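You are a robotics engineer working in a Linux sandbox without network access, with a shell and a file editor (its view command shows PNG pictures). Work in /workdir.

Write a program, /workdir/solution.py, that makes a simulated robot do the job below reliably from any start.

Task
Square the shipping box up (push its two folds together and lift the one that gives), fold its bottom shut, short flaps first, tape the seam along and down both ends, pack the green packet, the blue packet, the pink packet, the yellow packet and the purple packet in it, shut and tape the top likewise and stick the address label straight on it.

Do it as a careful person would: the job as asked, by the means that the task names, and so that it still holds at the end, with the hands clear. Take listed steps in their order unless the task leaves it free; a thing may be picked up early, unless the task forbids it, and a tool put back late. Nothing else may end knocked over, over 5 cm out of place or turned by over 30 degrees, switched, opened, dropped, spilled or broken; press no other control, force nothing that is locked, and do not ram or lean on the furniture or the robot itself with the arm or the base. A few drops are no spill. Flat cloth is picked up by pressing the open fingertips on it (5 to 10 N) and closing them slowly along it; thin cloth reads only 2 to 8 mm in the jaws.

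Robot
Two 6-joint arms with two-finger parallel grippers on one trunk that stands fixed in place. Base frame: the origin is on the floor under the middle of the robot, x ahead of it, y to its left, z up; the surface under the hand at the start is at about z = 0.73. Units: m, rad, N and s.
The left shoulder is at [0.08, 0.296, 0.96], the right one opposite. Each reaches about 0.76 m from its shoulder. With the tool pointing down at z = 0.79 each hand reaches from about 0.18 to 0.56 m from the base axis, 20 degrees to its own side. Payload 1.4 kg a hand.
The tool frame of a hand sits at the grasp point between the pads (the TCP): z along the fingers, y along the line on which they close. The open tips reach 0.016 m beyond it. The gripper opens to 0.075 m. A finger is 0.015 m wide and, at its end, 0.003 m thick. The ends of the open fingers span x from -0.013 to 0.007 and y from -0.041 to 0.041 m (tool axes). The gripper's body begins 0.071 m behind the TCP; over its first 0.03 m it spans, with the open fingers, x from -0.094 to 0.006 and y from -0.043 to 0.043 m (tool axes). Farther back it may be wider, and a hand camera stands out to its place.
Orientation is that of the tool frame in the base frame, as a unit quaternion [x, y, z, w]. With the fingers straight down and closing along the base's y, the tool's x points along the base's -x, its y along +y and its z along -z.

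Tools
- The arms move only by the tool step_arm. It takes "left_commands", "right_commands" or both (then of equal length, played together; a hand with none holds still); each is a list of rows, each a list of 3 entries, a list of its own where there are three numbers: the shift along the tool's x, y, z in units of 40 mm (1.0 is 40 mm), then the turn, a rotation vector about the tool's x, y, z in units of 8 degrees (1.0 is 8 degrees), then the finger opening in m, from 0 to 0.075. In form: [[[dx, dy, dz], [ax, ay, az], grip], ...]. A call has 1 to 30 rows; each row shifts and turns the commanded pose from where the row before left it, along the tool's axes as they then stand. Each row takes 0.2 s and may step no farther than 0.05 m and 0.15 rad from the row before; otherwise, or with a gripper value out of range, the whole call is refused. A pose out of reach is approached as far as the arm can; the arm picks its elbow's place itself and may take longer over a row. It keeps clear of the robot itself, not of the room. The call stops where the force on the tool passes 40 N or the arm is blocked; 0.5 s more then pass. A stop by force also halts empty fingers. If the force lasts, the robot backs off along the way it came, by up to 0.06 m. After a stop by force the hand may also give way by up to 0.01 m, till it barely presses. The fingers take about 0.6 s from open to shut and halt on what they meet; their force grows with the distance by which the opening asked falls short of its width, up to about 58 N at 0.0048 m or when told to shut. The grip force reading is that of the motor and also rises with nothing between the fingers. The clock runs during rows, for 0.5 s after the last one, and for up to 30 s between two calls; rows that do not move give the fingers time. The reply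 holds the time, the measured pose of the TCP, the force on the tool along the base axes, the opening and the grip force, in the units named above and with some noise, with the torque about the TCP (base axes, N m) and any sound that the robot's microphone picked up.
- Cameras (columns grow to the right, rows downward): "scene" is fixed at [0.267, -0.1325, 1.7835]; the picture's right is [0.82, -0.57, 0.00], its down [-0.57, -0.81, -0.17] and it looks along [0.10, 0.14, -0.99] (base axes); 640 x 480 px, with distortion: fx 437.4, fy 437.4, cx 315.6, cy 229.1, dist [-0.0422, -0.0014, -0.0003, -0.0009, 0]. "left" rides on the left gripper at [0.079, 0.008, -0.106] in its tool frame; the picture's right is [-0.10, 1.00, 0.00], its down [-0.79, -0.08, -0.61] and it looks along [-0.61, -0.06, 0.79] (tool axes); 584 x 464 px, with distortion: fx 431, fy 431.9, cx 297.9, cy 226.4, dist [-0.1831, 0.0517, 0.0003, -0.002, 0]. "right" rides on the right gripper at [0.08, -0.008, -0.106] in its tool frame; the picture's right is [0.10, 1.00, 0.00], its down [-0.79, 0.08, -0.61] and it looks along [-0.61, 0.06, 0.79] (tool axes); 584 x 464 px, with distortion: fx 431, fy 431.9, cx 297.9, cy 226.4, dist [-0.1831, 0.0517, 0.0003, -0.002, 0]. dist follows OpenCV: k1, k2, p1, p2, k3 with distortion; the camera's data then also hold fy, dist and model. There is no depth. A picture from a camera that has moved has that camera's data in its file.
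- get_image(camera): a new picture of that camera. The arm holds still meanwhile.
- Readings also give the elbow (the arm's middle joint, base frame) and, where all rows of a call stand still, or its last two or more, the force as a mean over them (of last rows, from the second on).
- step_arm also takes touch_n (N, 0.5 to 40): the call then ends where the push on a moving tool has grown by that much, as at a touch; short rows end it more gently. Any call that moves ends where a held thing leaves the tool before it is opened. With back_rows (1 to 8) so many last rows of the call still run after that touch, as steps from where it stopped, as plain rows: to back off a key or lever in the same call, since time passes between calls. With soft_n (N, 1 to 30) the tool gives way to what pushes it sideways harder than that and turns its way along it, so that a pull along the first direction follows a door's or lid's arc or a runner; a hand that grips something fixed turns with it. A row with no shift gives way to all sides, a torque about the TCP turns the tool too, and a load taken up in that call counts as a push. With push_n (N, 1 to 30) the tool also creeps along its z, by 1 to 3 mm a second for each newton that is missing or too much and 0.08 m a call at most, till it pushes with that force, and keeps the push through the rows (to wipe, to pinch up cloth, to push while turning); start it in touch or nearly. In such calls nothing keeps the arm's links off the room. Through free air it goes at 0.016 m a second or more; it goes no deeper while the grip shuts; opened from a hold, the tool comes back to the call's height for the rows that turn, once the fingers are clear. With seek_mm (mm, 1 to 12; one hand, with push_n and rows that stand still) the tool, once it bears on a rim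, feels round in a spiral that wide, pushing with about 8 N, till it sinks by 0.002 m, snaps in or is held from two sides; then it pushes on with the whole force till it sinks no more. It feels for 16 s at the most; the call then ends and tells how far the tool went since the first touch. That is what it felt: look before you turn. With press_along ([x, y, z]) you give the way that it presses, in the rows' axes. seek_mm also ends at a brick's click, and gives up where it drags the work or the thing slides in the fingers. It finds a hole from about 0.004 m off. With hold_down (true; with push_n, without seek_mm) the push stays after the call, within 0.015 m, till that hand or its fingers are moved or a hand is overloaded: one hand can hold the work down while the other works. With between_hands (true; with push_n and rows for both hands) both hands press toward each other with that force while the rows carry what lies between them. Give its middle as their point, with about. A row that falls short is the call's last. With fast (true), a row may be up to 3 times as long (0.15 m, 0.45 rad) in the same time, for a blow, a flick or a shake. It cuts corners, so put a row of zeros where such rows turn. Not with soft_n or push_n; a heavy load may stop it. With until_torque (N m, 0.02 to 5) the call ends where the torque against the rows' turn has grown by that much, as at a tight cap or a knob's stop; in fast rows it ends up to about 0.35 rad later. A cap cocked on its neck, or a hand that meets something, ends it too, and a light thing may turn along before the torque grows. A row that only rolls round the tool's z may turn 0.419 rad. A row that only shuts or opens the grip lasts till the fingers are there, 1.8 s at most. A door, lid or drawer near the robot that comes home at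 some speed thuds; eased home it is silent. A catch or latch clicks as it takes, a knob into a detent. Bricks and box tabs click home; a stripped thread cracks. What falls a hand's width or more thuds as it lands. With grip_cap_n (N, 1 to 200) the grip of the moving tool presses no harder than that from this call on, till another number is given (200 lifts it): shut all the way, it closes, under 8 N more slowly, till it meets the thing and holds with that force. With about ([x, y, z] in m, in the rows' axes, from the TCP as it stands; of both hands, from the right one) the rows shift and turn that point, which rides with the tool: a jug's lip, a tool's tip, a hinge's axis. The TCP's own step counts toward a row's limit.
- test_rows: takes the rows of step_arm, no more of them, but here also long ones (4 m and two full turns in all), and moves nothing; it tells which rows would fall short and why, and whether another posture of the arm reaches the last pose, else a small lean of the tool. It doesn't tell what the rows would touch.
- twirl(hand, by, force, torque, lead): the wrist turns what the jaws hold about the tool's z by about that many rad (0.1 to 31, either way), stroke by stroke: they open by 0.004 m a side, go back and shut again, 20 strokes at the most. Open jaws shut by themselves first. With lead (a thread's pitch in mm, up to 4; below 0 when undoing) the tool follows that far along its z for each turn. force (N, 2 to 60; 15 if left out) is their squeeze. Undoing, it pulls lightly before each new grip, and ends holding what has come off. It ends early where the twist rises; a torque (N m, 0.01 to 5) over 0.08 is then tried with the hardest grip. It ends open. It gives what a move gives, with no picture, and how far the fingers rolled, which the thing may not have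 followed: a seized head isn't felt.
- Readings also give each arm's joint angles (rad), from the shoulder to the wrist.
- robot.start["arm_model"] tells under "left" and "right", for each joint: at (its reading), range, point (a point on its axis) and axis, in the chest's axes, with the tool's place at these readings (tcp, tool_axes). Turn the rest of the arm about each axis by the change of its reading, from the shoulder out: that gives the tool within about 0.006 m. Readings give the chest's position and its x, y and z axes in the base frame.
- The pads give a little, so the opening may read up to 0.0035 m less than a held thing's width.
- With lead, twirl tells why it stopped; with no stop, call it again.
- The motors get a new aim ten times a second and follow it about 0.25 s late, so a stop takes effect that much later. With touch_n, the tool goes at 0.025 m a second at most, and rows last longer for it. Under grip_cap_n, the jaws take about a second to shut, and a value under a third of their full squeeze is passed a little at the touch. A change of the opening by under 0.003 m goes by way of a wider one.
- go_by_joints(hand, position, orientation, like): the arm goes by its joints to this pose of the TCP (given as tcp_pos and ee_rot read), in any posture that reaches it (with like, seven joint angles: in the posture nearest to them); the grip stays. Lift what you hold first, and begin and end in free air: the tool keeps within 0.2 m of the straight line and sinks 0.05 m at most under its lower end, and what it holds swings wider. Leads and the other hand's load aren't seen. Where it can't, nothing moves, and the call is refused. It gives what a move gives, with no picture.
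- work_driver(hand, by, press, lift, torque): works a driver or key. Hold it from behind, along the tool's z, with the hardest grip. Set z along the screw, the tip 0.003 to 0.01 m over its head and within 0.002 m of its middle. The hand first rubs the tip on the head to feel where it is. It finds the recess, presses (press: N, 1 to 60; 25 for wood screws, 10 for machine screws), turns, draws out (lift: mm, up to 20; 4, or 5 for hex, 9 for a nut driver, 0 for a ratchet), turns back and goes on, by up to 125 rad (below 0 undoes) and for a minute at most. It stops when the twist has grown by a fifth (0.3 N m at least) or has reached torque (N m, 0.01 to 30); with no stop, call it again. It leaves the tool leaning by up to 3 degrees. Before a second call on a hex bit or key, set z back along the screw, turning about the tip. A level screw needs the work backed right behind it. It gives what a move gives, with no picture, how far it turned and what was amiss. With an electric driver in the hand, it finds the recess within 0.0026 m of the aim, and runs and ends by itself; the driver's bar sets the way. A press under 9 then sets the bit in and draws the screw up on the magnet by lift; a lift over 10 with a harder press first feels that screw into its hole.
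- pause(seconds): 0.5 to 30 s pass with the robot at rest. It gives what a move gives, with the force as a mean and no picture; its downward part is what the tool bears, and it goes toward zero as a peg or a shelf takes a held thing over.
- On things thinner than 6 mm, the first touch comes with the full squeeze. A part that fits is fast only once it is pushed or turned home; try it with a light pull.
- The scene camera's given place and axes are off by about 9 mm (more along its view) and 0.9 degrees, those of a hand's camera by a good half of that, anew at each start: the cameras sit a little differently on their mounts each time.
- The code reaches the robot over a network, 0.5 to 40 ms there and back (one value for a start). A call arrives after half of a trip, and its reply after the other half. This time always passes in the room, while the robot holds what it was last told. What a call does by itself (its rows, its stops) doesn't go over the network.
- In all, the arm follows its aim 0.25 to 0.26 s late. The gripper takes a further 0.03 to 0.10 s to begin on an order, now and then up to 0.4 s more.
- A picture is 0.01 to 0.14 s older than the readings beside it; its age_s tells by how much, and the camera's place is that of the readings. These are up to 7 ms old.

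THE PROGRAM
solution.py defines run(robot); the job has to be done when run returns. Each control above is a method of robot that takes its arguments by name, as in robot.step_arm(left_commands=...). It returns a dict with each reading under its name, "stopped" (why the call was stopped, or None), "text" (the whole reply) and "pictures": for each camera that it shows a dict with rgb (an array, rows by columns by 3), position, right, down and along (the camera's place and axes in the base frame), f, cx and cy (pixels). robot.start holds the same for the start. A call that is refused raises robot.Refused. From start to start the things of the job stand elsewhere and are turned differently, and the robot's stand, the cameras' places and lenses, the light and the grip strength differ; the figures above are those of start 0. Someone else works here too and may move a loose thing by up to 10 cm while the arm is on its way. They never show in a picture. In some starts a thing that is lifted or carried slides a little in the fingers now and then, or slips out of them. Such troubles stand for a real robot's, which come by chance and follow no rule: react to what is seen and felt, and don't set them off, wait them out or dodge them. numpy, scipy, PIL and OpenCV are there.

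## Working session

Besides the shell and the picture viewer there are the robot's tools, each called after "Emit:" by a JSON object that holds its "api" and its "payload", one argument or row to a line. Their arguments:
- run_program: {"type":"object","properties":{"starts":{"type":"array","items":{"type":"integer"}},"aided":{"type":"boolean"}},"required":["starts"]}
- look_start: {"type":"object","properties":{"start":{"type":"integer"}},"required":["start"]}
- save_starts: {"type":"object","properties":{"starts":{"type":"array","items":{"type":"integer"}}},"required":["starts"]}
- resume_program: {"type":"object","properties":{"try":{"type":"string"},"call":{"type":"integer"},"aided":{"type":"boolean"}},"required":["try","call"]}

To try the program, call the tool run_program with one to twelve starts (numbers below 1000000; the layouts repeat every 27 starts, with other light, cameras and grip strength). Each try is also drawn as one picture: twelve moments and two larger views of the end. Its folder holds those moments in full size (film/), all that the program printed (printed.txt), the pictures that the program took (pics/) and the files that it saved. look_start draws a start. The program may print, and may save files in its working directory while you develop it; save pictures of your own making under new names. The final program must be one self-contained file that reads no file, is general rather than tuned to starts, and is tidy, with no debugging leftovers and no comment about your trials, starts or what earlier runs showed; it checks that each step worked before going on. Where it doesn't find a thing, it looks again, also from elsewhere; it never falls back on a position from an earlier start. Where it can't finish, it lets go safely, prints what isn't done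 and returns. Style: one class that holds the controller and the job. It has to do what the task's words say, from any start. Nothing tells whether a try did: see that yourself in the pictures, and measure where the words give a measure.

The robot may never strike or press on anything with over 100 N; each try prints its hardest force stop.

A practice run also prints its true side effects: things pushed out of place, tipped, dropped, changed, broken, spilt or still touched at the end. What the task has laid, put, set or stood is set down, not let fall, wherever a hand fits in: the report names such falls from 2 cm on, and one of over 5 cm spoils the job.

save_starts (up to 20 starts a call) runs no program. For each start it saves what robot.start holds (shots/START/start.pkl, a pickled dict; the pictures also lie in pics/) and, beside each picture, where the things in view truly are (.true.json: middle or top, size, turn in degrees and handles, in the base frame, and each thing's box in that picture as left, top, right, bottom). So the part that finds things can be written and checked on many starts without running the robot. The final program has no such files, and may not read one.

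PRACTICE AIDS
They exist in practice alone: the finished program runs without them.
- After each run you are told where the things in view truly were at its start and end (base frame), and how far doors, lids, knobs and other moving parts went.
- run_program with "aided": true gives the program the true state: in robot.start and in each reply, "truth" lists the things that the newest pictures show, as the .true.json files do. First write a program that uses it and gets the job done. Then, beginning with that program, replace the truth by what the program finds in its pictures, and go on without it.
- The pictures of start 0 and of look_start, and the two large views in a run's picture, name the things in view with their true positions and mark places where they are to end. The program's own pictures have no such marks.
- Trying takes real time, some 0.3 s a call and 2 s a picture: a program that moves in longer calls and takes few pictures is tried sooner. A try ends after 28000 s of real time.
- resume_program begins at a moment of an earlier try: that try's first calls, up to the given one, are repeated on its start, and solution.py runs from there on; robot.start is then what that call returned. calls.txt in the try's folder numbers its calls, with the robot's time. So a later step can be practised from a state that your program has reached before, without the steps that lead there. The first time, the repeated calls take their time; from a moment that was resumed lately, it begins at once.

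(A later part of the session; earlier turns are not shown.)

```bash
cd /workdir; cat src/55_flaps.py src/60_gun.py dev/e11.py dev/e12.py dev/harness.py dev/mk.py
```

```text
    # ---------------------------------------------------------------- flaps

    def upper_end(self):
        return int(self.box.rot[2, 2] > 0)

    def with_flaps(self, angles):
        """The box with some of its upper flaps (index -> angle) set anew."""
        flaps = self.box.flaps.astype(float)
        for index, angle in angles.items():
            flaps[self.upper_end(), index] = angle
        return self.box._replace(flaps=flaps)

    def plan_fold(self, hand, index, states, others=None, span=(-0.02, 0.02), reach=0.06):
        """A route on which the shut fingertips follow a flap's outer face through the given states."""
        flaps = [self.panels(state)[4 + 4 * self.upper_end() + index] for state in states]
        outward = self.panels(self.box)[index][1][:, 2]
        along = np.cross(Z, outward)

        def route(offset, *angles):
            ways = []
            for k, (centre, rot, _) in enumerate(flaps):
                share = max(0, k - 1) / (len(flaps) - 2)
                spin, inward, sideways = np.array(angles[:3]) * (1 - share) + np.array(angles[3:]) * share
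                tool = about(outward, sideways) @ about(along, inward) @ axes(-Z, along) @ about(Z, spin)
                point = centre + rot[:, 1] * (reach - FLAP / 2) + along * offset + rot[:, 2] * (0.004 if k else 0.025)
                ways.append(touch(point, tool, 0.0))
            return ways

        return self.choose(hand, route, [span[0]] + [-180, 0, -60] + [-180, -20, -60], [span[1]] + [180, 60, 60] * 2,
                           [self.blocks(state) for state in states], others, tries=300)

    def flap_for(self, hand, pair):
        """Of two facing flaps, the one on that hand's side."""
        return max(pair, key=lambda index: SIDE[hand] * self.panels(self.box)[index][0][1])

    def fold_pair(self, pair, angles, spans):
        """Plan to fold two facing flaps at once, so that the pushes on the box cancel, and bring the hands there."""
        states = [self.with_flaps(dict.fromkeys(pair, angle)) for angle in angles]
        right = self.plan_fold("right", self.flap_for("right", pair), states, span=spans[1])
        left = self.plan_fold("left", self.flap_for("left", pair), states, [self.body("right", q, 0.0) for q in right.path], spans[0])
        self.say("fold", left.score, left.values, right.score, right.values)
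        self.travel("left", left.path[0], 0.0)
        self.travel("right", right.path[0], 0.0)
        return left.route, right.route

    def seam(self):
        """The middle of the box's upper face, and axes along the seam (away and to the left), across it and up."""
        along = self.box.rot[:, 0] * np.sign(self.box.rot[:, 0] @ [1, 1, 0])
        return self.box.centre + Z * (HALF_HEIGHT[2] + CARD / 2), about(Z, heading(along))

    def bar_way(self, along, slant, across=0.022, height=0.0, force=0.0):
        """The right fingers laid with their sloping backs across the seam."""
        middle, frame = self.seam()
        tool = frame @ about(Z, slant) @ about(Y, 142) @ about(Z, 180)
        return touch(middle + frame @ [along, across, 0.003 + height], tool, 0.0, -Z * force)

    # ---------------------------------------------------------------- the tape gun

    @staticmethod
    def gun_blocks(centre, rot):
        return [(centre + rot @ middle, rot, np.array(half)) for middle, half in GUN_PARTS]

    def set_gun(self, centre, rot):
        self.gun = (centre, rot)
        self.things["gun"] = self.gun_blocks(centre, rot)

    @staticmethod
    def gun_grasp(lean, backward):
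        """The TCP and the tool's axes in the gun's frame."""
        return touch(HANDLE, leaning(lean, 0, 180 * backward))[:2]

    def set_held(self, held):
        """Note how the left hand holds the gun."""
        self.held = held
        ring = np.array([(np.cos(a), np.sin(a), 0) for a in np.arange(0, 6.28, 0.524)])
        outline = np.vstack([ROLL + ring * ROLL_RADIUS, [(0.1, -0.05, 0), (0.127, -0.026, 0), (-0.02, -0.035, 0)]])
        points = np.vstack([outline + Z * GUN_HEIGHT, outline - Z * GUN_HEIGHT])
        want = np.minimum(BERTH, 0.06 * np.linalg.norm((points - ROLLER)[:, :2], axis=1))
        balls = np.vstack([np.c_[points, 0 * want, want], [(*ROLLER + Z * z, ROLLER_RADIUS, 0) for z in (-0.018, 0.018)],
                           [(u, -0.0175, 0, 0.016, 0.01) for u in (-0.14, -0.11, -0.08)]])
        balls[:, :3] = (balls[:, :3] - held[0]) @ held[1]
        self.cargo["left"] = balls
        self.load["left"] = (GUN_MASS, (GUN_BALANCE - held[0]) @ held[1])

    def gun_way(self, place, rot, point=np.zeros(3), push=np.zeros(3)):
        """The waypoint that brings a point of the held gun to a place, pushing there."""
        arm = rot @ (point - self.held[0])
        return Way(place - arm, rot @ self.held[1], None, np.r_[push, np.cross(arm, push)])

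    def gun_pose(self):
        place, tool = self.pose("left")
        rot = tool @ self.held[1].T
        return place - rot @ self.held[0], rot

    def grasp_route(self, centre, rot, lean, backward):
        place, tool = self.gun_grasp(lean, backward)
        return [Way(centre + rot @ place + Z * height, rot @ tool, 0.05) for height in (0.07, 0.0)]

    def take_gun(self, lean, backward):
        centre, rot = self.gun
        over, down = self.grasp_route(centre, rot, lean, backward)
        self.travel("left", self.posture("left", *over[:2]), 0.05)
        self.move(0.08, left=down)
        self.fingers(5, left=0.0)
        place, tool = self.pose("left")
        held = rot.T @ (place - centre)
        held[1] = HANDLE[1]
        self.set_held((held, axes(rot.T @ tool[:, 2] * [1, 0, 1], -Y if backward else Y)))
        del self.things["gun"]
        self.move(0.05, left=self.gun_way(centre + Z * 0.05, rot))

    def lay_gun(self, centre, rot):
        over = self.gun_way(centre + Z * 0.05, rot)
        self.travel("left", self.posture("left", *over[:2]), speed=0.15)
        self.move(0.06, left=self.gun_way(centre + Z * 0.012, rot))
        self.move(0.02, left=self.gun_way(centre - Z * 0.002, rot))
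        centre, rot = self.gun_pose()
        self.load["left"], self.cargo["left"] = None, np.zeros((0, 5))
        self.fingers(2, left=0.0)
        self.fingers(4, left=0.05)
        place, tool = self.target("left")
        self.move(0.08, left=Way(place + Z * 0.07, tool))
        self.set_gun(np.r_[centre[:2], TABLE + GUN_HEIGHT], about(Z, heading(rot[:, 0])))

    def park_gun(self, left_of):
        """Move the gun to a place to the left of the work where it can be taken either way round."""
        self.gun_home = home, home_rot = self.gun
        nearest = (home + home_rot @ [-0.155, 0, 0])[0] - 0.01
        outline = np.array([(-0.155, -0.03, 0), (-0.02, -0.05, 0), (-0.02, 0.06, 0), (0.09, 0.06, 0), (0.153, -0.063, 0)])

        def pose(x, y, yaw):
            rot = about(Z, yaw)
            corners = outline @ rot.T
            return np.array([nearest + x - corners[:, 0].min(), left_of + y - corners[:, 1].min(), home[2]]), rot

        def route(lean, *rest):
            return (self.grasp_route(home, home_rot, lean, False) + [None] + self.grasp_route(*pose(*rest), lean, False)
                    + [None] + self.grasp_route(*pose(*rest), BACKWARD_LEAN, True))

        choice = self.choose("left", route, [0, -0.05, 0, -100], [45, 0.06, 0.08, -10], [self.blocks(but=["gun"])] * 8,
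                             first=[20, 0.02, 0, -30], tries=200)
        self.say("park", choice.score, choice.values)
        self.gun_lean, self.gun_rest = choice.values[0], pose(*choice.values[1:])
        self.take_gun(self.gun_lean, False)
        self.lay_gun(*self.gun_rest)
def main(d):
    b=start_truth(d)
    o,F=d.flat_frame(b); d.park_gun(o[1]+0.19)
    o0,F0=o+[-0.02,0.09,0],np.eye(3)
    d.slide_flat(o0,F0)
    if DRY: d.box=b._replace(centre=b.centre+o0-o)
    for h in (0.006,0.0075,0.0045,0.006):
        b=true_box(d)
        if d.square_once(h,0.16,8) or DRY: break
    if DRY: d.box=d.set_on_table(Box(np.array([0.408,0.16,0]),about(Z,-3)@np.column_stack([Y,Z,X]),89,np.zeros((2,4))))
    b=true_box(d); d.mark('squared')
    st,l,r=d.plan_turn((0.40,0.16),88,90); show(d,'l',l); show(d,'r',r)
    d.turn_box(st,l,r); b=true_box(d); d.mark('stood')
    st,l,r=d.plan_turn((0.40,0.12),52,0,0.008); show(d,'l',l); show(d,'r',r)
    d.turn_box(st,l,r); b=true_box(d); d.mark('yawed')
    l,r=d.fold_pair((0,1),[0,0,25,50,75,95,115,132],[(-0.005,0.005)]*2)
    for k in [1,2,3,5,7]:
        d.move(0.07,left=l[k] if k<5 else l[k-1:k+1],right=r[k] if k<5 else r[k-1:k+1]); true_box(d,())
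    d.robot.pause(seconds=8); true_box(d,())
    d.move(0.07,left=l[6:2:-1],right=r[6:2:-1]); true_box(d,())
    d.robot.pause(seconds=2); true_box(d); d.mark('short')
    if DRY: d.box=d.with_flaps({0:90,1:90})
    l,r=d.fold_pair((2,3),[0,0,22,45,68,90],[(-0.03,0.03)]*2)
    for k in [1,2,3,4,5]:
        d.move(0.07,left=l[k],right=r[k]); true_box(d,())
    d.robot.pause(seconds=3); true_box(d); d.mark('long')
def main(d):
    b=start_truth(d)
    o,F=d.flat_frame(b); rest=d.find_gun_rest(o[1]+0.19); d.say(rest[0],heading(rest[1][:,0]))
    d.take_gun(False); d.lay_gun(*rest)
    o0,F0=o+[-0.02,0.09,0],np.eye(3)
    d.slide_flat(o0,F0)
    if DRY: d.box=b._replace(centre=b.centre+o0-o)
    for h in (0.006,0.0075,0.0045,0.006):
        b=true_box(d)
        if d.square_once(h,0.14,131) or DRY: break
    d.mark('open')
    if DRY: d.box=d.set_on_table(Box(np.array([0.414,0.146,0]),np.column_stack([Y,Z,X]),97,np.zeros((2,4))))
    b=true_box(d,()); F=about(Z,heading(b.rot[:,0])-90); H=d.panels(b)[2][0]+F@[0.0,-0.12,0.002]
    def R(th,T,rad,out=0):
        u=np.array([0,-np.cos(np.radians(th)),np.sin(np.radians(th))]); t=np.array([0,u[2],-u[1]])
        return touch(H+F@(u*(0.172+out)-t*(0.002+out)),F@leaning(20,30,-18),0.0,F@(t*T-u*rad))
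    L=lambda y,z,f=0:touch(H+F@[0,0.243+y,z],F@leaning(10,-38+y*100,15),0.0,F@[0,-f,0])
    d.move(0.05,left=L(0,0.002,1),right=R(105,1,5)); true_box(d,())
    d.move(0.12,left=[L(0.05,0.01),L(0.19,0.1)]); true_box(d,())
    for over,hold in ((140,0),(140,8),(150,0),(160,0),(170,0),(170,6)):
        d.move(0.08,right=[R(a,2,4) for a in np.linspace(110,over,4)]); x=true_box(d,()).skew
        if hold: d.robot.pause(seconds=hold)
        d.move(0.08,right=[R(a,1.5,4) for a in np.linspace(over,105,4)]); true_box(d,())
        d.move(0.12,left=[L(0.05,0.01),L(0.004,0.003)])
        d.move(0.05,right=[R(100,0.5,0.5),R(90,0,0),R(80,0,0),R(70,0,0),R(70,0,0,0.02)],wait=2); b=true_box(d,())
        print(over,hold,round(x,1),'->',round(b.skew,1))
        H=d.panels(b)[2][0]+F@[0.0,-0.12,0.002]
        if b.skew>88 and not DRY: break
        s=b.skew
        d.move(0.05,left=[L(0.002,0.002),L(0,0.002,1),L(0,0.002,2),L(0,0.002,2)],right=[R(s,0,0,0.01),R(s,0.5,1),R((s+105)/2,1,2),R(105,1,5)]); true_box(d,())
        d.move(0.12,left=[L(0.05,0.01),L(0.19,0.1)])

# ======================= development harness =======================
import pickle, time, base64, zlib, traceback, copy
np.set_printoptions(precision=4,suppress=True,linewidth=200)
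DEV=[]; DRY=False
class Spy:
    def __init__(s,robot,dev): s.r=robot; s.start=robot.start; s.Refused=robot.Refused; s.dev=dev
    def __getattr__(s,name):
        def call(**kw):
            r=getattr(s.r,name)(**kw); s.dev.heard(name,kw,r); return r
        return call
class Dev(BoxPacker):
    SKIP=('robot','state','records','out','T')
    def __init__(s,robot,saved=None):
        DEV[:]=[s]; s.records=[]; s.out=open('log.txt','w'); s.T={}; s.calls=0; s.tag=''
        if saved and 'calls' in saved:
            s.adrift=set(); s.random=np.random.default_rng(0); s.box=None; s.things={}; s.cargo={h:np.zeros((0,5)) for h in HANDS}
            s.robot=Spy(robot,s); s.state=robot.start if 'left_tcp_pos' in robot.start else saved['state']
            s.__dict__.update({k:(Box(*v[1:]) if isinstance(v,tuple) and len(v) and isinstance(v[0],str) and v[0]=='Box' else v) for k,v in saved.items() if k not in s.SKIP})
        else:
            BoxPacker.__init__(s,Spy(robot,s))
            if saved: s.__dict__.update(saved)
        s.see(robot.start)
    def plain(s,keys): return {k:(('Box',)+tuple(v) if isinstance(v,Box) else copy.copy(v)) for k,v in s.__dict__.items() if k in keys}
    def see(s,r):
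        for t in r.get('truth') or []: s.T[t['name'].replace('shipping box ','')]=dict(t,call=s.calls)
    def say(s,*a):
        print('#%d'%s.calls,*a,file=s.out,flush=True)
    def heard(s,name,kw,r):
        s.calls+=1; s.see(r)
        s.records.append(dict(n=s.calls,name=name,kw=kw,aim=copy.deepcopy(s.aim),goal=copy.deepcopy(s.goal),load=dict(s.load),push=dict(s.push),lead=dict(s.lead),more=s.plain(('grip','things','gun','held','cargo','box','adrift')),reply={k:v for k,v in r.items() if k!='pictures'}))
        if 'left_tcp_pos' in r and name!='test_rows':
            s.state=r; o='%.1f'%r['clock']
            for h in HANDS:
                if h+'_commands' in kw or kw.get('hand')==h:
                    p,R=s.pose(h); g,G=s.target(h)
                    o+=' |%s %s e%s %.1fd F%s g%.1f/%.0f'%(h[0],p.round(3),((p-g)*1000).round(1),np.degrees(np.linalg.norm(turn_of(R@G.T))),s.effort(h).round(1),r[h+'_finger_gap']*1000,r[h+'_finger_force'])
            extra=[l for l in r['text'].split('\n') if not l.startswith(('clock','left_','right_','chest','left joints','right joints','stops so far'))]
            s.say(o,r['stopped'] or '',' '.join(extra))
    def look(s,name):
        v=BoxPacker.look(s,name)
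        cv2.imwrite('v%04d_%s.png'%(s.calls,name),v['rgb'][:,:,::-1])
        s.records[-1]['view']={k:x for k,x in v.items() if k!='rgb'}; v['n']=s.calls
        return v
    def tell(s,*cams):
        for c in cams or ('scene',): s.look(c)
        b=s.T.get('shipping box')
        if b: s.say('BOX',b['centre'],'yaw',b['yaw'],'tilt',b['tilt'],'' if b['call']==s.calls else 'OLD',' '.join('%s=%.0f'%(k.replace(' bottom flap','B').replace(' top flap','T').replace(' wall','W'),t['now']) for k,t in sorted(s.T.items()) if 'now' in t and t['call']>s.calls-3))
    def mark(s,name):
        d={k:(('Box',)+tuple(v) if isinstance(v,Box) else v) for k,v in s.__dict__.items() if k not in s.SKIP}; d['state']={k:v for k,v in s.state.items() if k!='pictures'}
        pickle.dump(d,open('ck_%s.pkl'%name,'wb')); s.say('MARK',name)
def run(robot):
    saved=None
    if SAVED:
        saved=pickle.loads(zlib.decompress(base64.b64decode(SAVED)))
        if 'calls' not in saved: saved=saved.get(tuple(np.round(robot.start['pictures']['scene']['position'],3)))
    d=Dev(robot,saved)
    try: main(d)
    except Exception: print(traceback.format_exc()[-900:]); d.say(traceback.format_exc())
    finally:
        d.mark('end'); pickle.dump(d.records,open('rec.pkl','wb'))
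def vantage(d,hand,P,dirn,r,up=None):
    dirn=unit(dirn); mp,mr=d.mount[hand]; best=None
    for a in range(0,360,15):
        C=axes(dirn,X if abs(dirn[0])<0.9 else Y)@about(Z,a); R=C@mr.T; p=P-dirn*r-R@mp
        q=d.posture(hand,p,R)
        if q is None: continue
        lo,hi=d.chain[hand]['range'].T; m=min((q-lo).min(),(hi-q).min())+ (R[2,0]*0.2)
        if p[2]>0.8 and (best is None or m>best[0]): best=(m,p,R)
    return best and best[1:]
def true_blocks(d,skip=()):
    B={}
    for k,t in d.T.items():
        if k.endswith('packet') or k in('address label',): B[k]=(np.array(t['centre']),about(Z,t['yaw']),np.array(t['size'])/2)
    l=d.T['address label']; R=about(Z,l['yaw']+90); B['feeder']=(np.array(l['centre'])+R@[0.026,0,-0.0375],R,np.array([0.06,0.06,0.0375]))
    g=d.T.get('red tape gun') or dict(centre=[0.474,0.409,0.759],yaw=10); R=about(Z,g['yaw']); c=np.array(g['centre'])
    B['handle']=(c+R@[-0.093,-0.017,0],R,np.array([0.062,0.018,0.016])); B['head']=(c+R@[0.06,0,0],R,np.array([0.094,0.0625,0.029]))
    return {k:v for k,v in B.items() if k not in skip}
TABLE_BLOCK=(np.array([0.5,0,TABLE-0.5]),np.eye(3),np.array([2,2,0.5]))
def tool(lean_x,lean_y,y=Y,frame=np.eye(3)):
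    """fingers pointing down, leaning toward +x and +y by so many degrees"""
    return frame@axes([np.tan(np.radians(lean_x)),np.tan(np.radians(lean_y)),-1],np.array(y,float))
def tip(p,R,g=None,f=(0,0,0)): return Way(np.array(p)-R[:,2]*0.015,R,g,np.array(f,float))
def box_frame(d):
    b=d.T['shipping box']; c=np.array(b['centre']); F=about(Z,b['yaw']+90); c[2]=TABLE
    return c,F
def theta(d):
    t=max((d.T[k] for k in('left wall','right wall') if k in d.T),key=lambda t:t['call']); return t['now']
def gun_axes(t,a):
    a=np.radians(a); u=-Z*np.cos(a)+t*np.sin(a); v=-Z*np.sin(a)-t*np.cos(a); return np.column_stack([u,v,np.cross(u,v)])
def gun_truth(d):
    g=d.T.get('red tape gun') or dict(centre=[0.474,0.409,0.759],yaw=10)
    return np.array(g['centre']),about(Z,g['yaw'])
WALLS=('left','right','front','back')
def fit_truth(T,last=None):
    """Box from truth entries"""
    sk=[t['now'] if k!='back wall' else 180-t['now'] for k,t in T.items() if k.endswith(' wall')]
    sk=np.mean(sk) if sk else last.skew
    fl=np.zeros((2,4)) if last is None else last.flaps.copy()
    for e,en in enumerate(('bottom','top')):
        for i,w in enumerate(WALLS):
            if f'{w} {en} flap' in T: fl[e,i]=T[f'{w} {en} flap']['now']
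    P=BoxPacker.panels(Box(np.zeros(3),np.eye(3),sk,fl)); A=[];B=[]
    for i,w in enumerate(WALLS):
        k='shipping box' if w=='front' else w+' wall'
        if k in T: A.append(P[i][0]); B.append(T[k]['centre'])
        for e,en in enumerate(('bottom','top')):
            t=T.get(f'{w} {en} flap')
            if t: c,R,h=P[4+4*e+i]; A+=[c,c-R[:,1]*h[1]]; B+=[t['centre'],t['pivot']]
    A,B=np.array(A),np.array(B)
    a,b=A.mean(0),B.mean(0); U,_,Vt=np.linalg.svd((B-b).T@(A-a)); R=U@np.diag([1,1,np.linalg.det(U@Vt)])@Vt
    return Box(b-R@a,R,sk,fl),np.abs((A-a)@R.T+b-B).max()
def true_box(d,look=('scene',),quiet=False):
    for c in look: d.look(c)
    if DRY and getattr(d,'box',None): return d.box
    n=max(t['call'] for k,t in d.T.items() if 'flap' in k)
    d.box,e=fit_truth({k:t for k,t in d.T.items() if t['call']==n},getattr(d,'box',None))
    b=d.box
    if not quiet: d.say('BOX',b.centre.round(3),'a',b.rot[:,0].round(2),'h',b.rot[:,2].round(2),'skew %.1f'%b.skew,b.flaps.round().astype(int).tolist(),'err %.1f'%(e*1000))
    return b
def gap_tips(d):
    (p,R),(q,S)=d.pose('left'),d.pose('right'); return np.linalg.norm(p+R[:,2]*0.015-q-S[:,2]*0.015)
def true_things(d):
    B=true_blocks(d); d.things={k:[v] for k,v in B.items() if k not in('handle','head')}; d.set_gun(*gun_truth(d))
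def show(d,name,c): d.say(name,'%.2f'%c.score,None if c.values is None else c.values.round(3)); return c

def start_truth(d):
    d.swing(left=PARK,right=PARK); d.look('scene')
    if 'red tape gun' not in d.T and not DRY:
        d.reach(left=vantage(d,'left',np.array([0.48,0.45,0.76]),np.array([0.5,0,-1]),0.33)); d.look('left'); assert 'red tape gun' in d.T; d.look('scene')
    true_things(d); return true_box(d,())
#!/usr/bin/env python3
"""mk.py exp.py [checkpoint.pkl | cal | runs/X@call]"""
import sys,glob,pickle,base64,zlib,os
import numpy as np
src=''.join(open(f).read() for f in sorted(glob.glob('/workdir/src/*.py')))
saved=''
if len(sys.argv)>2:
    a=sys.argv[2]
    if '@' in a:
        R,n=a.split('@'); n=int(n); cks=[pickle.load(open(f,'rb')) for f in glob.glob(R+'/ck_*.pkl')]
        d=min((c for c in cks if c['calls']>=n),key=lambda c:c['calls'])
        rec=[r for r in pickle.load(open(R+'/rec.pkl','rb')) if r['n']<=n]; r=rec[-1]; assert r['n']==n
        d.update({k:r[k] for k in('aim','goal','load','push','lead')}); d.update(r.get('more',{})); d['calls']=n
        d['state']=[x for x in rec if 'left_tcp_pos' in x['reply'] and x['name']!='test_rows'][-1]['reply']
        if 'more' not in r:
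            for h in('left','right'): d['grip'][h]=[x['kw'][h+'_commands'][-1][2] for x in rec if h+'_commands' in x['kw']][-1]
        raw=pickle.dumps(d)
    else: raw=open('/workdir/dev/cal.pkl' if a=='cal' else a,'rb').read()
    saved=base64.b64encode(zlib.compress(raw)).decode()
    d=pickle.loads(raw)
    if 'calls' in d: print('resume at call',d['calls'])
open('/workdir/solution.py','w').write(src+open('/workdir/dev/harness.py').read()+open(sys.argv[1]).read()+'\nSAVED=%r\n'%saved)
compile(open('/workdir/solution.py').read(),'s','exec')
```

```bash
cd /workdir; python3 dev/mk.py dev/e11.py cal; cat src/30_calib.py dev/dry.py dev/core.py
```

```text
    # ---------------------------------------------------------------- cameras

    def camera_pose(self, name, q=None):
        place, rot = self.mount[name]
        if name == "scene":
            return place, rot
        tcp, tool = self.pose_at(name, self.joints(name) if q is None else q)
        return tcp + tool @ place, tool @ rot

    def look(self, name):
        """A new picture, with the calibrated place of its camera."""
        place, rot = self.camera_pose(name)
        return dict(name=name, rgb=np.ascontiguousarray(self.robot.get_image(camera=name)["pictures"][name]["rgb"]),
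                    place=place, rot=rot, q=None if name == "scene" else self.joints(name))

    def project(self, view, points):
        """Pixels of points; those behind the camera or far outside its lens come out negative."""
        matrix, (k1, k2, p1, p2, _) = self.lens[view["name"]]
        local = (points - view["place"]) @ view["rot"]
        depth = np.maximum(local[..., 2], 1e-3)
        x, y = local[..., 0] / depth, local[..., 1] / depth
        r2 = x * x + y * y
        gain = 1 + k1 * r2 + k2 * r2 * r2
        u = (x * gain + 2 * p1 * x * y + p2 * (r2 + 2 * x * x)) * matrix[0, 0] + matrix[0, 2]
        v = (y * gain + 2 * p2 * x * y + p1 * (r2 + 2 * y * y)) * matrix[1, 1] + matrix[1, 2]
        return np.where((r2 < 1.5)[..., None], np.stack([u, v], -1), -99.0)

    def undistort(self, view, pixels):
        matrix, dist = self.lens[view["name"]]
        pixels = np.asarray(pixels, float).reshape(-1, 1, 2)
        return cv2.undistortPointsIter(pixels, matrix, dist, None, None, (3, 30, 1e-6))[:, 0]

    def rays(self, view, pixels):
        flat = self.undistort(view, pixels)
        rays = np.c_[flat, np.ones(len(flat))] @ view["rot"].T
        return rays / np.linalg.norm(rays, axis=1)[:, None]

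    def on_plane(self, view, pixels, height):
        rays = self.rays(view, pixels)
        return view["place"] + rays * ((height - view["place"][2]) / rays[:, 2:])

    def clear_of_gripper(self, view):
        """Mask of the pixels that the open gripper does not cover."""
        mask = np.full(view["rgb"].shape[:2], 255, np.uint8)
        if view["name"] in HANDS:
            place, rot = self.mount[view["name"]]
            own = dict(name=view["name"], place=place, rot=rot)
            hulls = [[(x, s * y, z) for x, y, z in ((0.012, 0.033, 0.02), (0.012, 0.048, 0.02), (-0.02, 0.033, 0.02),
                                                   (0.012, 0.062, -0.06), (-0.07, 0.033, -0.07), (0.012, 0.033, -0.07),
                                                   (-0.07, 0.09, -0.07))] for s in (1, -1)]
            for hull in hulls:
                pixels = self.project(own, np.array(hull))
                cv2.fillConvexPoly(mask, cv2.convexHull(pixels[pixels[:, 1] > 0].astype(np.int32)), 0)
            mask[int(0.77 * len(mask)):] = 0
        return mask

    # ---------------------------------------------------------------- calibration

    def find_tracks(self, views):
        """Features seen in three or more views: rows of (view, point, x, y) and a first guess of the points."""
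        sift, matcher = cv2.SIFT_create(1500, contrastThreshold=0.012, enable_precise_upscale=True), cv2.BFMatcher()
        found = []
        for view in views:
            grey = cv2.cvtColor(view["rgb"], cv2.COLOR_RGB2GRAY)
            keys, codes = sift.detectAndCompute(grey, self.clear_of_gripper(view))
            found.append((self.undistort(view, [key.pt for key in keys]), np.sqrt(codes / codes.sum(1)[:, None])))
        parent = {}

        def root(node):
            while parent.setdefault(node, node) != node:
                node = parent[node]
            return node

        for i, (flat_i, codes_i) in enumerate(found):
            for k, (flat_k, codes_k) in enumerate(found[:i]):
                pairs = np.array([(a.queryIdx, a.trainIdx) for a, b in matcher.knnMatch(codes_i, codes_k, k=2)
                                  if a.distance < 0.75 * b.distance])
                if len(pairs) < 10:
                    continue
                good = cv2.findEssentialMat(flat_i[pairs[:, 0]], flat_k[pairs[:, 1]], np.eye(3), cv2.RANSAC, 0.999, 0.0025)[1]
                if good is not None and good.sum() >= 10:
                    for a, b in pairs[good[:, 0] > 0]:
                        parent[root((i, a))] = root((k, b))
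        groups = {}
        for node in list(parent):
            groups.setdefault(root(node), []).append(node)
        rows, points = [], []
        for group in groups.values():
            if len(group) < 3 or len({i for i, _ in group}) < len(group):
                continue
            rays = np.array([unit(views[i]["rot"] @ np.r_[found[i][0][a], 1]) for i, a in group])
            eyes = np.array([views[i]["place"] for i, _ in group])
            across = np.eye(3) - rays[:, :, None] * rays[:, None]
            if np.linalg.eigvalsh(across.sum(0))[0] < 0.03:
                continue
            point = np.linalg.solve(across.sum(0), np.einsum("nij,nj->i", across, eyes))
            agree = np.sum((point - eyes) * rays, 1) / np.linalg.norm(point - eyes, axis=1)
            if 0.65 < point[2] < 1.15 and agree.min() > np.cos(0.14):
                rows += [(i, len(points), *found[i][0][a]) for i, a in group]
                points.append(point)
        return np.array(rows), np.array(points)

    def adjust(self, views, rows, points):
        """Bundle adjustment for the joints' offsets and the cameras' mounts. Returns good features per view."""
        count = len(views)
        cam, pt, seen = rows[:, 0].astype(int), rows[:, 1].astype(int), rows[:, 2:]
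        places, rots = np.array([v["place"] for v in views]), np.array([v["rot"] for v in views])
        given = dict(self.mount)
        slot = {"left": 6 * count, "right": 6 * count + 12, "scene": 6 * count + 24}
        arm_spread = np.r_[np.radians([1.5, 0.7, 0.7, 2.5, 2.5, 3.0]), 0.004, 0.004, 0.007, np.radians([0.35] * 3)]
        spread = np.r_[arm_spread, arm_spread, [0.01] * 3, np.radians([0.8] * 3)]
        unknown = np.zeros(30)
        for i in range(30):
            arm = points[pt] - places[cam]
            local = np.einsum("nji,nj->ni", rots[cam], arm)
            error = (local[:, :2] / local[:, 2:] - seen) * 430
            lens = np.zeros((len(local), 2, 3))
            lens[:, 0, 0] = lens[:, 1, 1] = 430 / local[:, 2]
            lens[:, :, 2] = -430 * local[:, :2] / local[:, 2:] ** 2
            by_point = lens @ rots[cam].transpose(0, 2, 1)
            by_cam = np.concatenate([-by_point, by_point @ skew(arm)], 2)
            size = np.linalg.norm(error, axis=1)
            scale = max(0.5, 20 * 0.78 ** i)
            weight = (1 / (1 + (size / scale) ** 2) / scale ** 2)[:, None, None]
            normal, slope = np.zeros((6 * count + 30, 6 * count + 30)), np.zeros(6 * count + 30)
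            point_normal, point_slope = np.tile(np.eye(3) * 100, (len(points), 1, 1)), np.zeros((len(points), 3))
            np.add.at(point_normal, pt, weight * by_point.transpose(0, 2, 1) @ by_point)
            np.add.at(point_slope, pt, np.einsum("nij,ni->nj", by_point * weight, error))
            link = np.zeros((count + 5, len(points), 6, 3))
            link[cam, pt] = weight * by_cam.transpose(0, 2, 1) @ by_point
            for k, view in enumerate(views):
                name, own = view["name"], slice(6 * k, 6 * k + 6)
                jac = (by_cam * np.sqrt(weight))[cam == k].reshape(-1, 6)
                normal[own, own] += jac.T @ jac
                slope[own] += jac.T @ (error * np.sqrt(weight[:, 0]))[cam == k].ravel()
                place, rot = self.camera_pose(name, view["q"])
                jac = np.zeros((6, len(slope)))
                jac[:, own] = np.eye(6)
                if name == "scene":
                    jac[:, slot[name]:] = -np.eye(6)
                    trust = np.full(6, 1e4)
                else:
                    _, tool, pivots, spins = self.forward(name, self.true_joints(name, view["q"]))
                    jac[:, slot[name]:slot[name] + 6] = -np.vstack([cross(spins, place - pivots).T, spins.T])
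                    jac[:, slot[name] + 6:slot[name] + 12] = -np.kron(np.eye(2), tool)
                    trust = 1 / np.r_[[0.0007] * 3, np.radians([0.12] * 3)]
                jac *= trust[:, None]
                normal += jac.T @ jac
                slope += jac.T @ (np.r_[places[k] - place, turn_of(rots[k] @ rot.T)] * trust)
            normal[-30:, -30:] += np.diag(spread ** -2.0)
            slope[-30:] += unknown / spread ** 2
            inverse = np.linalg.inv(point_normal)
            reduced = (link @ inverse).transpose(0, 2, 1, 3).reshape(len(slope), -1)
            link = link.transpose(0, 2, 1, 3).reshape(len(slope), -1)
            step = -np.linalg.solve(normal - reduced @ link.T, slope - reduced @ point_slope.ravel())
            points = points - np.einsum("nij,nj->ni", inverse, point_slope + (link.T @ step).reshape(-1, 3))
            moves = step[:-30].reshape(-1, 6)
            places, rots = places + moves[:, :3], Rotation.from_rotvec(moves[:, 3:]).as_matrix() @ rots
            unknown += step[-30:]
            self.offset = {"left": unknown[:6].copy(), "right": unknown[12:18].copy()}
            for name, change in (("left", unknown[6:12]), ("right", unknown[18:24]), ("scene", unknown[24:])):
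                self.mount[name] = (given[name][0] + change[:3], turn(change[3:]) @ given[name][1])
        for view, place, rot in zip(views, places, rots):
            view["place"], view["rot"] = place, rot
        return np.bincount(cam[size < 1.5], minlength=count)

    def calibrate(self):
        """Look at the table from many postures and work out where the hands and the cameras truly are."""
        self.swing(left=PARK, right=PARK)
        views = [self.look("scene")]
        for hand in HANDS:
            for q in TOUR - np.eye(6)[0] * (0.3 if hand == "left" else 0.0):
                self.swing(**{hand: q})
                views.append(self.look(hand))
            self.swing(**{hand: PARK})
        self.adjust(views, *self.find_tracks(views))
        return views

    def shift_frame(self, rot, shift, views=()):
        """Restate the arms, the scene camera and the views in a frame moved by rot and shift."""
        for chain in self.chain.values():
            chain.update(point=chain["point"] @ rot.T + shift, axis=chain["axis"] @ rot.T,
                         tcp=rot @ chain["tcp"] + shift, tool=rot @ chain["tool"])
        self.mount["scene"] = (rot @ self.mount["scene"][0] + shift, rot @ self.mount["scene"][1])
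        for view in views:
            view["place"], view["rot"] = rot @ view["place"] + shift, rot @ view["rot"]

#!/usr/bin/env python3
"""dry.py start : run solution.py against an ideal fake robot (reach checks only)"""
import sys,os,pickle,json,types,tempfile
import numpy as np
st=int(sys.argv[1])
src=open('/workdir/solution.py').read(); G={}; exec(compile(src,'solution.py','exec'),G)
start=pickle.load(open(f'/workdir/shots/{st}/start.pkl','rb'))
T=[]
for c in ['scene','left','right']: T+=json.load(open(f'/workdir/shots/{st}/pics/000_{c}.true.json'))['things']
start['truth']=T
class Fake:
    Refused=Exception
    def __init__(s): s.start=dict(start); s.t=0; 'resume' in sys.argv and s.start.pop('left_tcp_pos')
    def reply(s):
        d=G['DEV'][0]; r=dict(start); r.pop('truth'); r['text']=''; r['stopped']=None; r['clock']=s.t
        for h in ('left','right'):
            q=np.zeros(7); q[G['JOINTS']]=d.goal[h]; r[h+'_joint angles']=list(q); r[h+'_finger_gap']=max(d.grip[h],0.003)
        return r
    def step_arm(s,**k):
        for h in ('left','right'):
            for row in k.get(h+'_commands',[]):
                m=3 if k.get('fast') else 1
                assert np.linalg.norm(row[0])*0.04<=0.05*m and np.radians(np.linalg.norm(row[1])*8)<=0.15*m,('row too long',row)
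        s.t+=0.5+0.2*max(len(k.get(h+'_commands',[])) for h in ('left','right')); return s.reply()
    def go_by_joints(s,**k): return s.reply()
    def pause(s,seconds): s.t+=seconds; return s.reply()
    def get_image(s,camera): return dict(pictures={camera:start['pictures'][camera]},text='')
os.makedirs('/tmp/dry',exist_ok=True); os.chdir('/tmp/dry')
f=Fake(); G['DRY']=True; G['run'](f); print('dry: %.0f s, %d calls'%(f.t,G['DEV'][0].calls))
import glob,sys,pickle,json,types
import numpy as np
np.set_printoptions(precision=4,suppress=True,linewidth=200)
exec(compile(''.join(open(f).read() for f in sorted(glob.glob('/workdir/src/*.py'))),'solution','exec'))
def offline(i=0):
    s=pickle.load(open(f'/workdir/shots/{i}/start.pkl','rb'))
    return BoxPacker(types.SimpleNamespace(start=s))
def truth(i):
    T={}
    for c in ['scene','left','right']:
        for t in json.load(open(f'/workdir/shots/{i}/pics/000_{c}.true.json'))['things']: T[t['name'].replace('shipping box ','')]=t
    return T
def imread(f): return cv2.imread(f)[:,:,::-1].copy()
def imwrite(f,a): cv2.imwrite(f,np.ascontiguousarray(a[:,:,::-1]) if a.ndim==3 else a)
def draw(b,view,img,pts,col=(0,255,0),s=1,closed=False,n=10):
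    pts=np.array(pts,float)
    if closed: pts=np.vstack([pts,pts[:1]])
    for a,c in zip(pts,pts[1:]):
        px=b.project(view,a+(c-a)*np.linspace(0,1,n)[:,None])
        for u,v in zip(px,px[1:]):
            if u[0]>-90 and v[0]>-90: cv2.line(img,tuple(np.round(((u+.5)*s-.5)*16).astype(int)),tuple(np.round(((v+.5)*s-.5)*16).astype(int)),col,1,cv2.LINE_AA,4)
def ortho(b,view,z,x0=0.15,x1=0.8,y0=-0.3,y1=0.6,res=0.001):
    xs=np.arange(x1,x0,-res);ys=np.arange(y1,y0,-res)
    px=b.project(view,np.stack([*np.meshgrid(xs,ys,indexing='ij'),np.full((len(xs),len(ys)),z)],-1)).astype('f')
    return cv2.remap(view['rgb'],px[...,0],px[...,1],cv2.INTER_CUBIC)
def load_run(R,ck='end'):
    """controller with the run's calibration, its records and its views by call number"""
    st=int(R.rstrip('/').split('start')[-1].split('_')[0])
    b=offline(st%27); b.__dict__.update(pickle.load(open(f'{R}/ck_{ck}.pkl','rb')))
    rec=pickle.load(open(f'{R}/rec.pkl','rb')); V={}
    for r in rec:
        if 'view' in r:
            v=dict(r['view'],n=r['n']); v['rgb']=imread('%s/v%04d_%s.png'%(R,r['n'],v['name'])); v['truth']={t['name'].replace('shipping box ',''):t for t in r['reply'].get('truth') or []}; v['rec']=r; V[r['n']]=v
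    return b,rec,V
def plane_view(b,view,o,u,v,ur,vr,res=0.0005,grid=0.02,gain=1.0):
    us=np.arange(ur[0],ur[1],res); vs=np.arange(vr[1],vr[0],-res)
    px=b.project(view,o+us[None,:,None]*u+vs[:,None,None]*v).astype('f')
    im=cv2.remap(view['rgb'],px[...,0],px[...,1],cv2.INTER_CUBIC)
    if gain!=1: im=(255*(im/255.)**(1/gain)).astype('u1')
    if grid:
        ov=im.copy()
        for g in np.arange(np.ceil(ur[0]/grid),ur[1]/grid)*grid:
            x=int(round((g-ur[0])/res)); cv2.line(ov,(x,0),(x,len(im)),(0,255,255)); cv2.putText(im,'%d'%round(g*1000),(x+1,10),0,0.33,(255,255,0))
        for g in np.arange(np.ceil(vr[0]/grid),vr[1]/grid)*grid:
            y=int(round((vr[1]-g)/res)); cv2.line(ov,(0,y),(im.shape[1],y),(0,255,255)); cv2.putText(im,'%d'%round(g*1000),(1,y-1),0,0.33,(255,255,0))
        im=cv2.addWeighted(im,0.75,ov,0.25,0)
    return im
def kabsch(A,B):
    a,b=A.mean(0),B.mean(0); U,_,Vt=np.linalg.svd((B-b).T@(A-a)); R=U@np.diag([1,1,np.linalg.det(U@Vt)])@Vt; return R,b-R@a
```

Emit:
{"api": "run_program", "payload": {
  "starts": [9,2],
  "aided": true
}}

```text
start 9: the program ran to its end; ended at 72 s after 32 calls; force stops 0; side effects: none; picture: runs/034_start9/film.png
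truly, at the start (base frame, m): shipping box middle [0.415, 0.185, 0.732], turned -90.0 degrees; green packet middle [0.61, 0.27, 0.746], turned -87.0 degrees; shipping box inside top [0.37, 0.185, 0.818], turned -90.0 degrees; blue packet middle [0.61, 0.15, 0.745], turned -92.0 degrees; pink packet middle [0.654, 0.033, 0.742], turned -7.0 degrees; yellow packet middle [0.651, -0.132, 0.744], turned -78.0 degrees; purple packet middle [0.391, -0.2, 0.742], turned 75.0 degrees; address label middle [0.48, -0.2, 0.805], turned -90.0 degrees; shipping box back bottom flap middle [0.321, 0.015, 0.742], turned to 0.0 degrees (shut 90.0, open 0.0); shipping box back wall middle [0.415, 0.015, 0.742], turned to 178.0 degrees (shut 90.0, open 0.0); shipping box left bottom flap middle [0.325, 0.22, 0.739], turned to 0.0 degrees (shut 90.0, open 0.0); shipping box back top flap middle [0.509, 0.015, 0.742], turned to 0.0 degrees (shut 90.0, open 0.0); label feeder middle [0.506, -0.2, 0.767], turned -90.0 degrees; shipping box front bottom flap middle [0.321, 0.185, 0.732], turned to 0.0 degrees (shut 90.0, open 0.0); shipping box left wall middle [0.415, 0.22, 0.739], turned to 2.0 degrees (shut 90.0, open 0.0); shipping box left top flap middle [0.505, 0.22, 0.739], turned to 0.0 degrees (shut 90.0, open 0.0)
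truly, at the end (base frame, m): shipping box middle [0.408, 0.152, 0.732], turned -89.0 degrees; green packet middle [0.61, 0.27, 0.746], turned -87.0 degrees; shipping box inside top [0.364, 0.151, 0.818], turned -89.0 degrees; blue packet middle [0.61, 0.15, 0.745], turned -92.0 degrees; pink packet middle [0.654, 0.033, 0.742], turned -7.0 degrees; yellow packet middle [0.651, -0.132, 0.744], turned -78.0 degrees; purple packet middle [0.391, -0.2, 0.742], turned 75.0 degrees; address label middle [0.48, -0.2, 0.805], turned -90.0 degrees; shipping box left wall middle [0.406, 0.277, 0.819], turned to 91.7 degrees (shut 90.0, open 0.0); shipping box left bottom flap middle [0.316, 0.275, 0.819], turned to 0.0 degrees (shut 90.0, open 0.0); shipping box left top flap middle [0.496, 0.278, 0.819], turned to -0.0 degrees (shut 90.0, open 0.0); shipping box right wall middle [0.411, 0.033, 0.819], turned to 91.7 degrees (shut 90.0, open 0.0); shipping box back wall middle [0.408, 0.157, 0.905], turned to 88.3 degrees (shut 90.0, open 0.0); shipping box right bottom flap middle [0.321, 0.031, 0.819], turned to -0.0 degrees (shut 90.0, open 0.0); shipping box right top flap middle [0.5, 0.035, 0.819], turned to -0.0 degrees (shut 90.0, open 0.0); shipping box back bottom flap middle [0.314, 0.156, 0.905], turned to 0.0 degrees (shut 90.0, open 0.0)
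truly, parts that move: shipping box back bottom flap turns from 90 (shut) to 0 (open) degrees: 0 at the start, 0 to 0 on the way, 0 at the end; shipping box back wall turns from 90 (shut) to 0 (open) degrees: 178 at the start, 45 to 178 on the way, 88.3 at the end; shipping box left bottom flap turns from 90 (shut) to 0 (open) degrees: 0 at the start, 0 to 0 on the way, 0 at the end; shipping box back top flap turns from 90 (shut) to 0 (open) degrees: 0 at the start, 0 to 0 on the way, -0 at the end; shipping box front bottom flap turns from 90 (shut) to 0 (open) degrees: 0 at the start, 0 to 0.1 on the way, 0 at the end; shipping box left wall turns from 90 (shut) to 0 (open) degrees: 2 at the start, 2 to 135 on the way, 91.7 at the end; shipping box left top flap turns from 90 (shut) to 0 (open) degrees: 0 at the start, 0 to 0 on the way, -0 at the end; shipping box front top flap turns from 90 (shut) to 0 (open) degrees: 0 at the start, 0 to 0 on the way, 0 at the end
Traceback (most recent call last):
  File "solution.py", line 1039, in run
    try: main(d)
         ~~~~^^^
  File "solution.py", line 1125, in main
    d.turn_box(st,l,r); b=true_box(d); d.mark('stood')
    ~~~~~~~~~~^^^^^^^^
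  File "solution.py", line 830, in turn_box
    self.travel(hand, choice.path[0], choice.route[0].opening)
    ~~~~~~~~~~~^^^^^^^^^^^^^^^^^^^^^^^^^^^^^^^^^^^^^^^^^^^^^^^
  File "solution.py", line 477, in travel
    raise RuntimeError("no free way for the %s arm" % hand)
RuntimeError: no free way for the right arm

start 2: the program ran to its end; ended at 5 s after 5 calls; force stops 0; side effects: none; picture: runs/034_start2/film.png
truly, at the start (base frame, m): shipping box middle [0.492, 0.249, 0.732], turned -95.0 degrees; green packet middle [0.677, 0.343, 0.746], turned -101.0 degrees; shipping box inside top [0.448, 0.253, 0.818], turned -95.0 degrees; blue packet middle [0.683, 0.221, 0.745], turned -145.0 degrees; pink packet middle [0.641, -0.158, 0.742], turned -95.0 degrees; yellow packet middle [0.664, -0.052, 0.744], turned 37.0 degrees; purple packet middle [0.403, -0.128, 0.742], turned 137.0 degrees; address label middle [0.516, -0.13, 0.805], turned -89.0 degrees; shipping box left bottom flap middle [0.406, 0.292, 0.739], turned to 0.0 degrees (shut 90.0, open 0.0); shipping box front bottom flap middle [0.399, 0.257, 0.732], turned to 0.0 degrees (shut 90.0, open 0.0); shipping box back bottom flap middle [0.384, 0.088, 0.742], turned to 0.0 degrees (shut 90.0, open 0.0); shipping box left wall middle [0.495, 0.284, 0.739], turned to 2.0 degrees (shut 90.0, open 0.0); red rag middle [0.555, -0.588, 0.747]; shipping box right bottom flap middle [0.384, 0.052, 0.735], turned to -0.0 degrees (shut 90.0, open 0.0); shipping box back wall middle [0.477, 0.08, 0.742], turned to 178.0 degrees (shut 90.0, open 0.0); shipping box left top flap middle [0.585, 0.276, 0.739], turned to 0.0 degrees (shut 90.0, open 0.0)
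truly, at the end (base frame, m): shipping box middle [0.492, 0.249, 0.732], turned -95.0 degrees; green packet middle [0.677, 0.343, 0.746], turned -101.0 degrees; shipping box inside top [0.448, 0.253, 0.818], turned -95.0 degrees; blue packet middle [0.683, 0.221, 0.745], turned -145.0 degrees; pink packet middle [0.641, -0.158, 0.742], turned -95.0 degrees; yellow packet middle [0.664, -0.052, 0.744], turned 37.0 degrees; purple packet middle [0.403, -0.128, 0.742], turned 137.0 degrees; address label middle [0.516, -0.13, 0.805], turned -89.0 degrees; shipping box left bottom flap middle [0.406, 0.292, 0.739], turned to 0.0 degrees (shut 90.0, open 0.0); shipping box left wall middle [0.495, 0.284, 0.739], turned to 2.0 degrees (shut 90.0, open 0.0); shipping box front bottom flap middle [0.399, 0.257, 0.732], turned to 0.0 degrees (shut 90.0, open 0.0); red tape gun middle [0.619, 0.485, 0.759], turned 5.0 degrees; shipping box left top flap middle [0.585, 0.276, 0.739], turned to 0.0 degrees (shut 90.0, open 0.0); shipping box front top flap middle [0.586, 0.241, 0.732], turned to 0.0 degrees (shut 90.0, open 0.0); shipping box back bottom flap middle [0.384, 0.088, 0.742], turned to 0.0 degrees (shut 90.0, open 0.0); shipping box back wall middle [0.477, 0.08, 0.742], turned to 178.0 degrees (shut 90.0, open 0.0)
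truly, parts that move: shipping box left bottom flap turns from 90 (shut) to 0 (open) degrees: 0 at the start, 0 to 0 on the way, 0 at the end; shipping box front bottom flap turns from 90 (shut) to 0 (open) degrees: 0 at the start, 0 to 0 on the way, 0 at the end; shipping box back bottom flap turns from 90 (shut) to 0 (open) degrees: 0 at the start, 0 to 0 on the way, 0 at the end; shipping box left wall turns from 90 (shut) to 0 (open) degrees: 2 at the start, 2 to 2 on the way, 2 at the end; shipping box right bottom flap turns from 90 (shut) to 0 (open) degrees: -0 at the start, -0 to -0 on the way, -0 at the end; shipping box back wall turns from 90 (shut) to 0 (open) degrees: 178 at the start, 178 to 178 on the way, 178 at the end; shipping box left top flap turns from 90 (shut) to 0 (open) degrees: 0 at the start, 0 to 0 on the way, 0 at the end; shipping box front top flap turns from 90 (shut) to 0 (open) degrees: 0 at the start, 0 to 0 on the way, 0 at the end
Traceback (most recent call last):
  File "solution.py", line 1039, in run
    try: main(d)
         ~~~~^^^
  File "solution.py", line 1115, in main
    o,F=d.flat_frame(b); d.park_gun(o[1]+0.19)
                         ~~~~~~~~~~^^^^^^^^^^^
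  File "solution.py", line 979, in park_gun
    self.gun_lean, self.gun_rest = choice.values[0], pose(*choice.values[1:])
                                   ~~~~~~~~~~~~~^^^
TypeError: 'NoneType' object is not subscriptable
```

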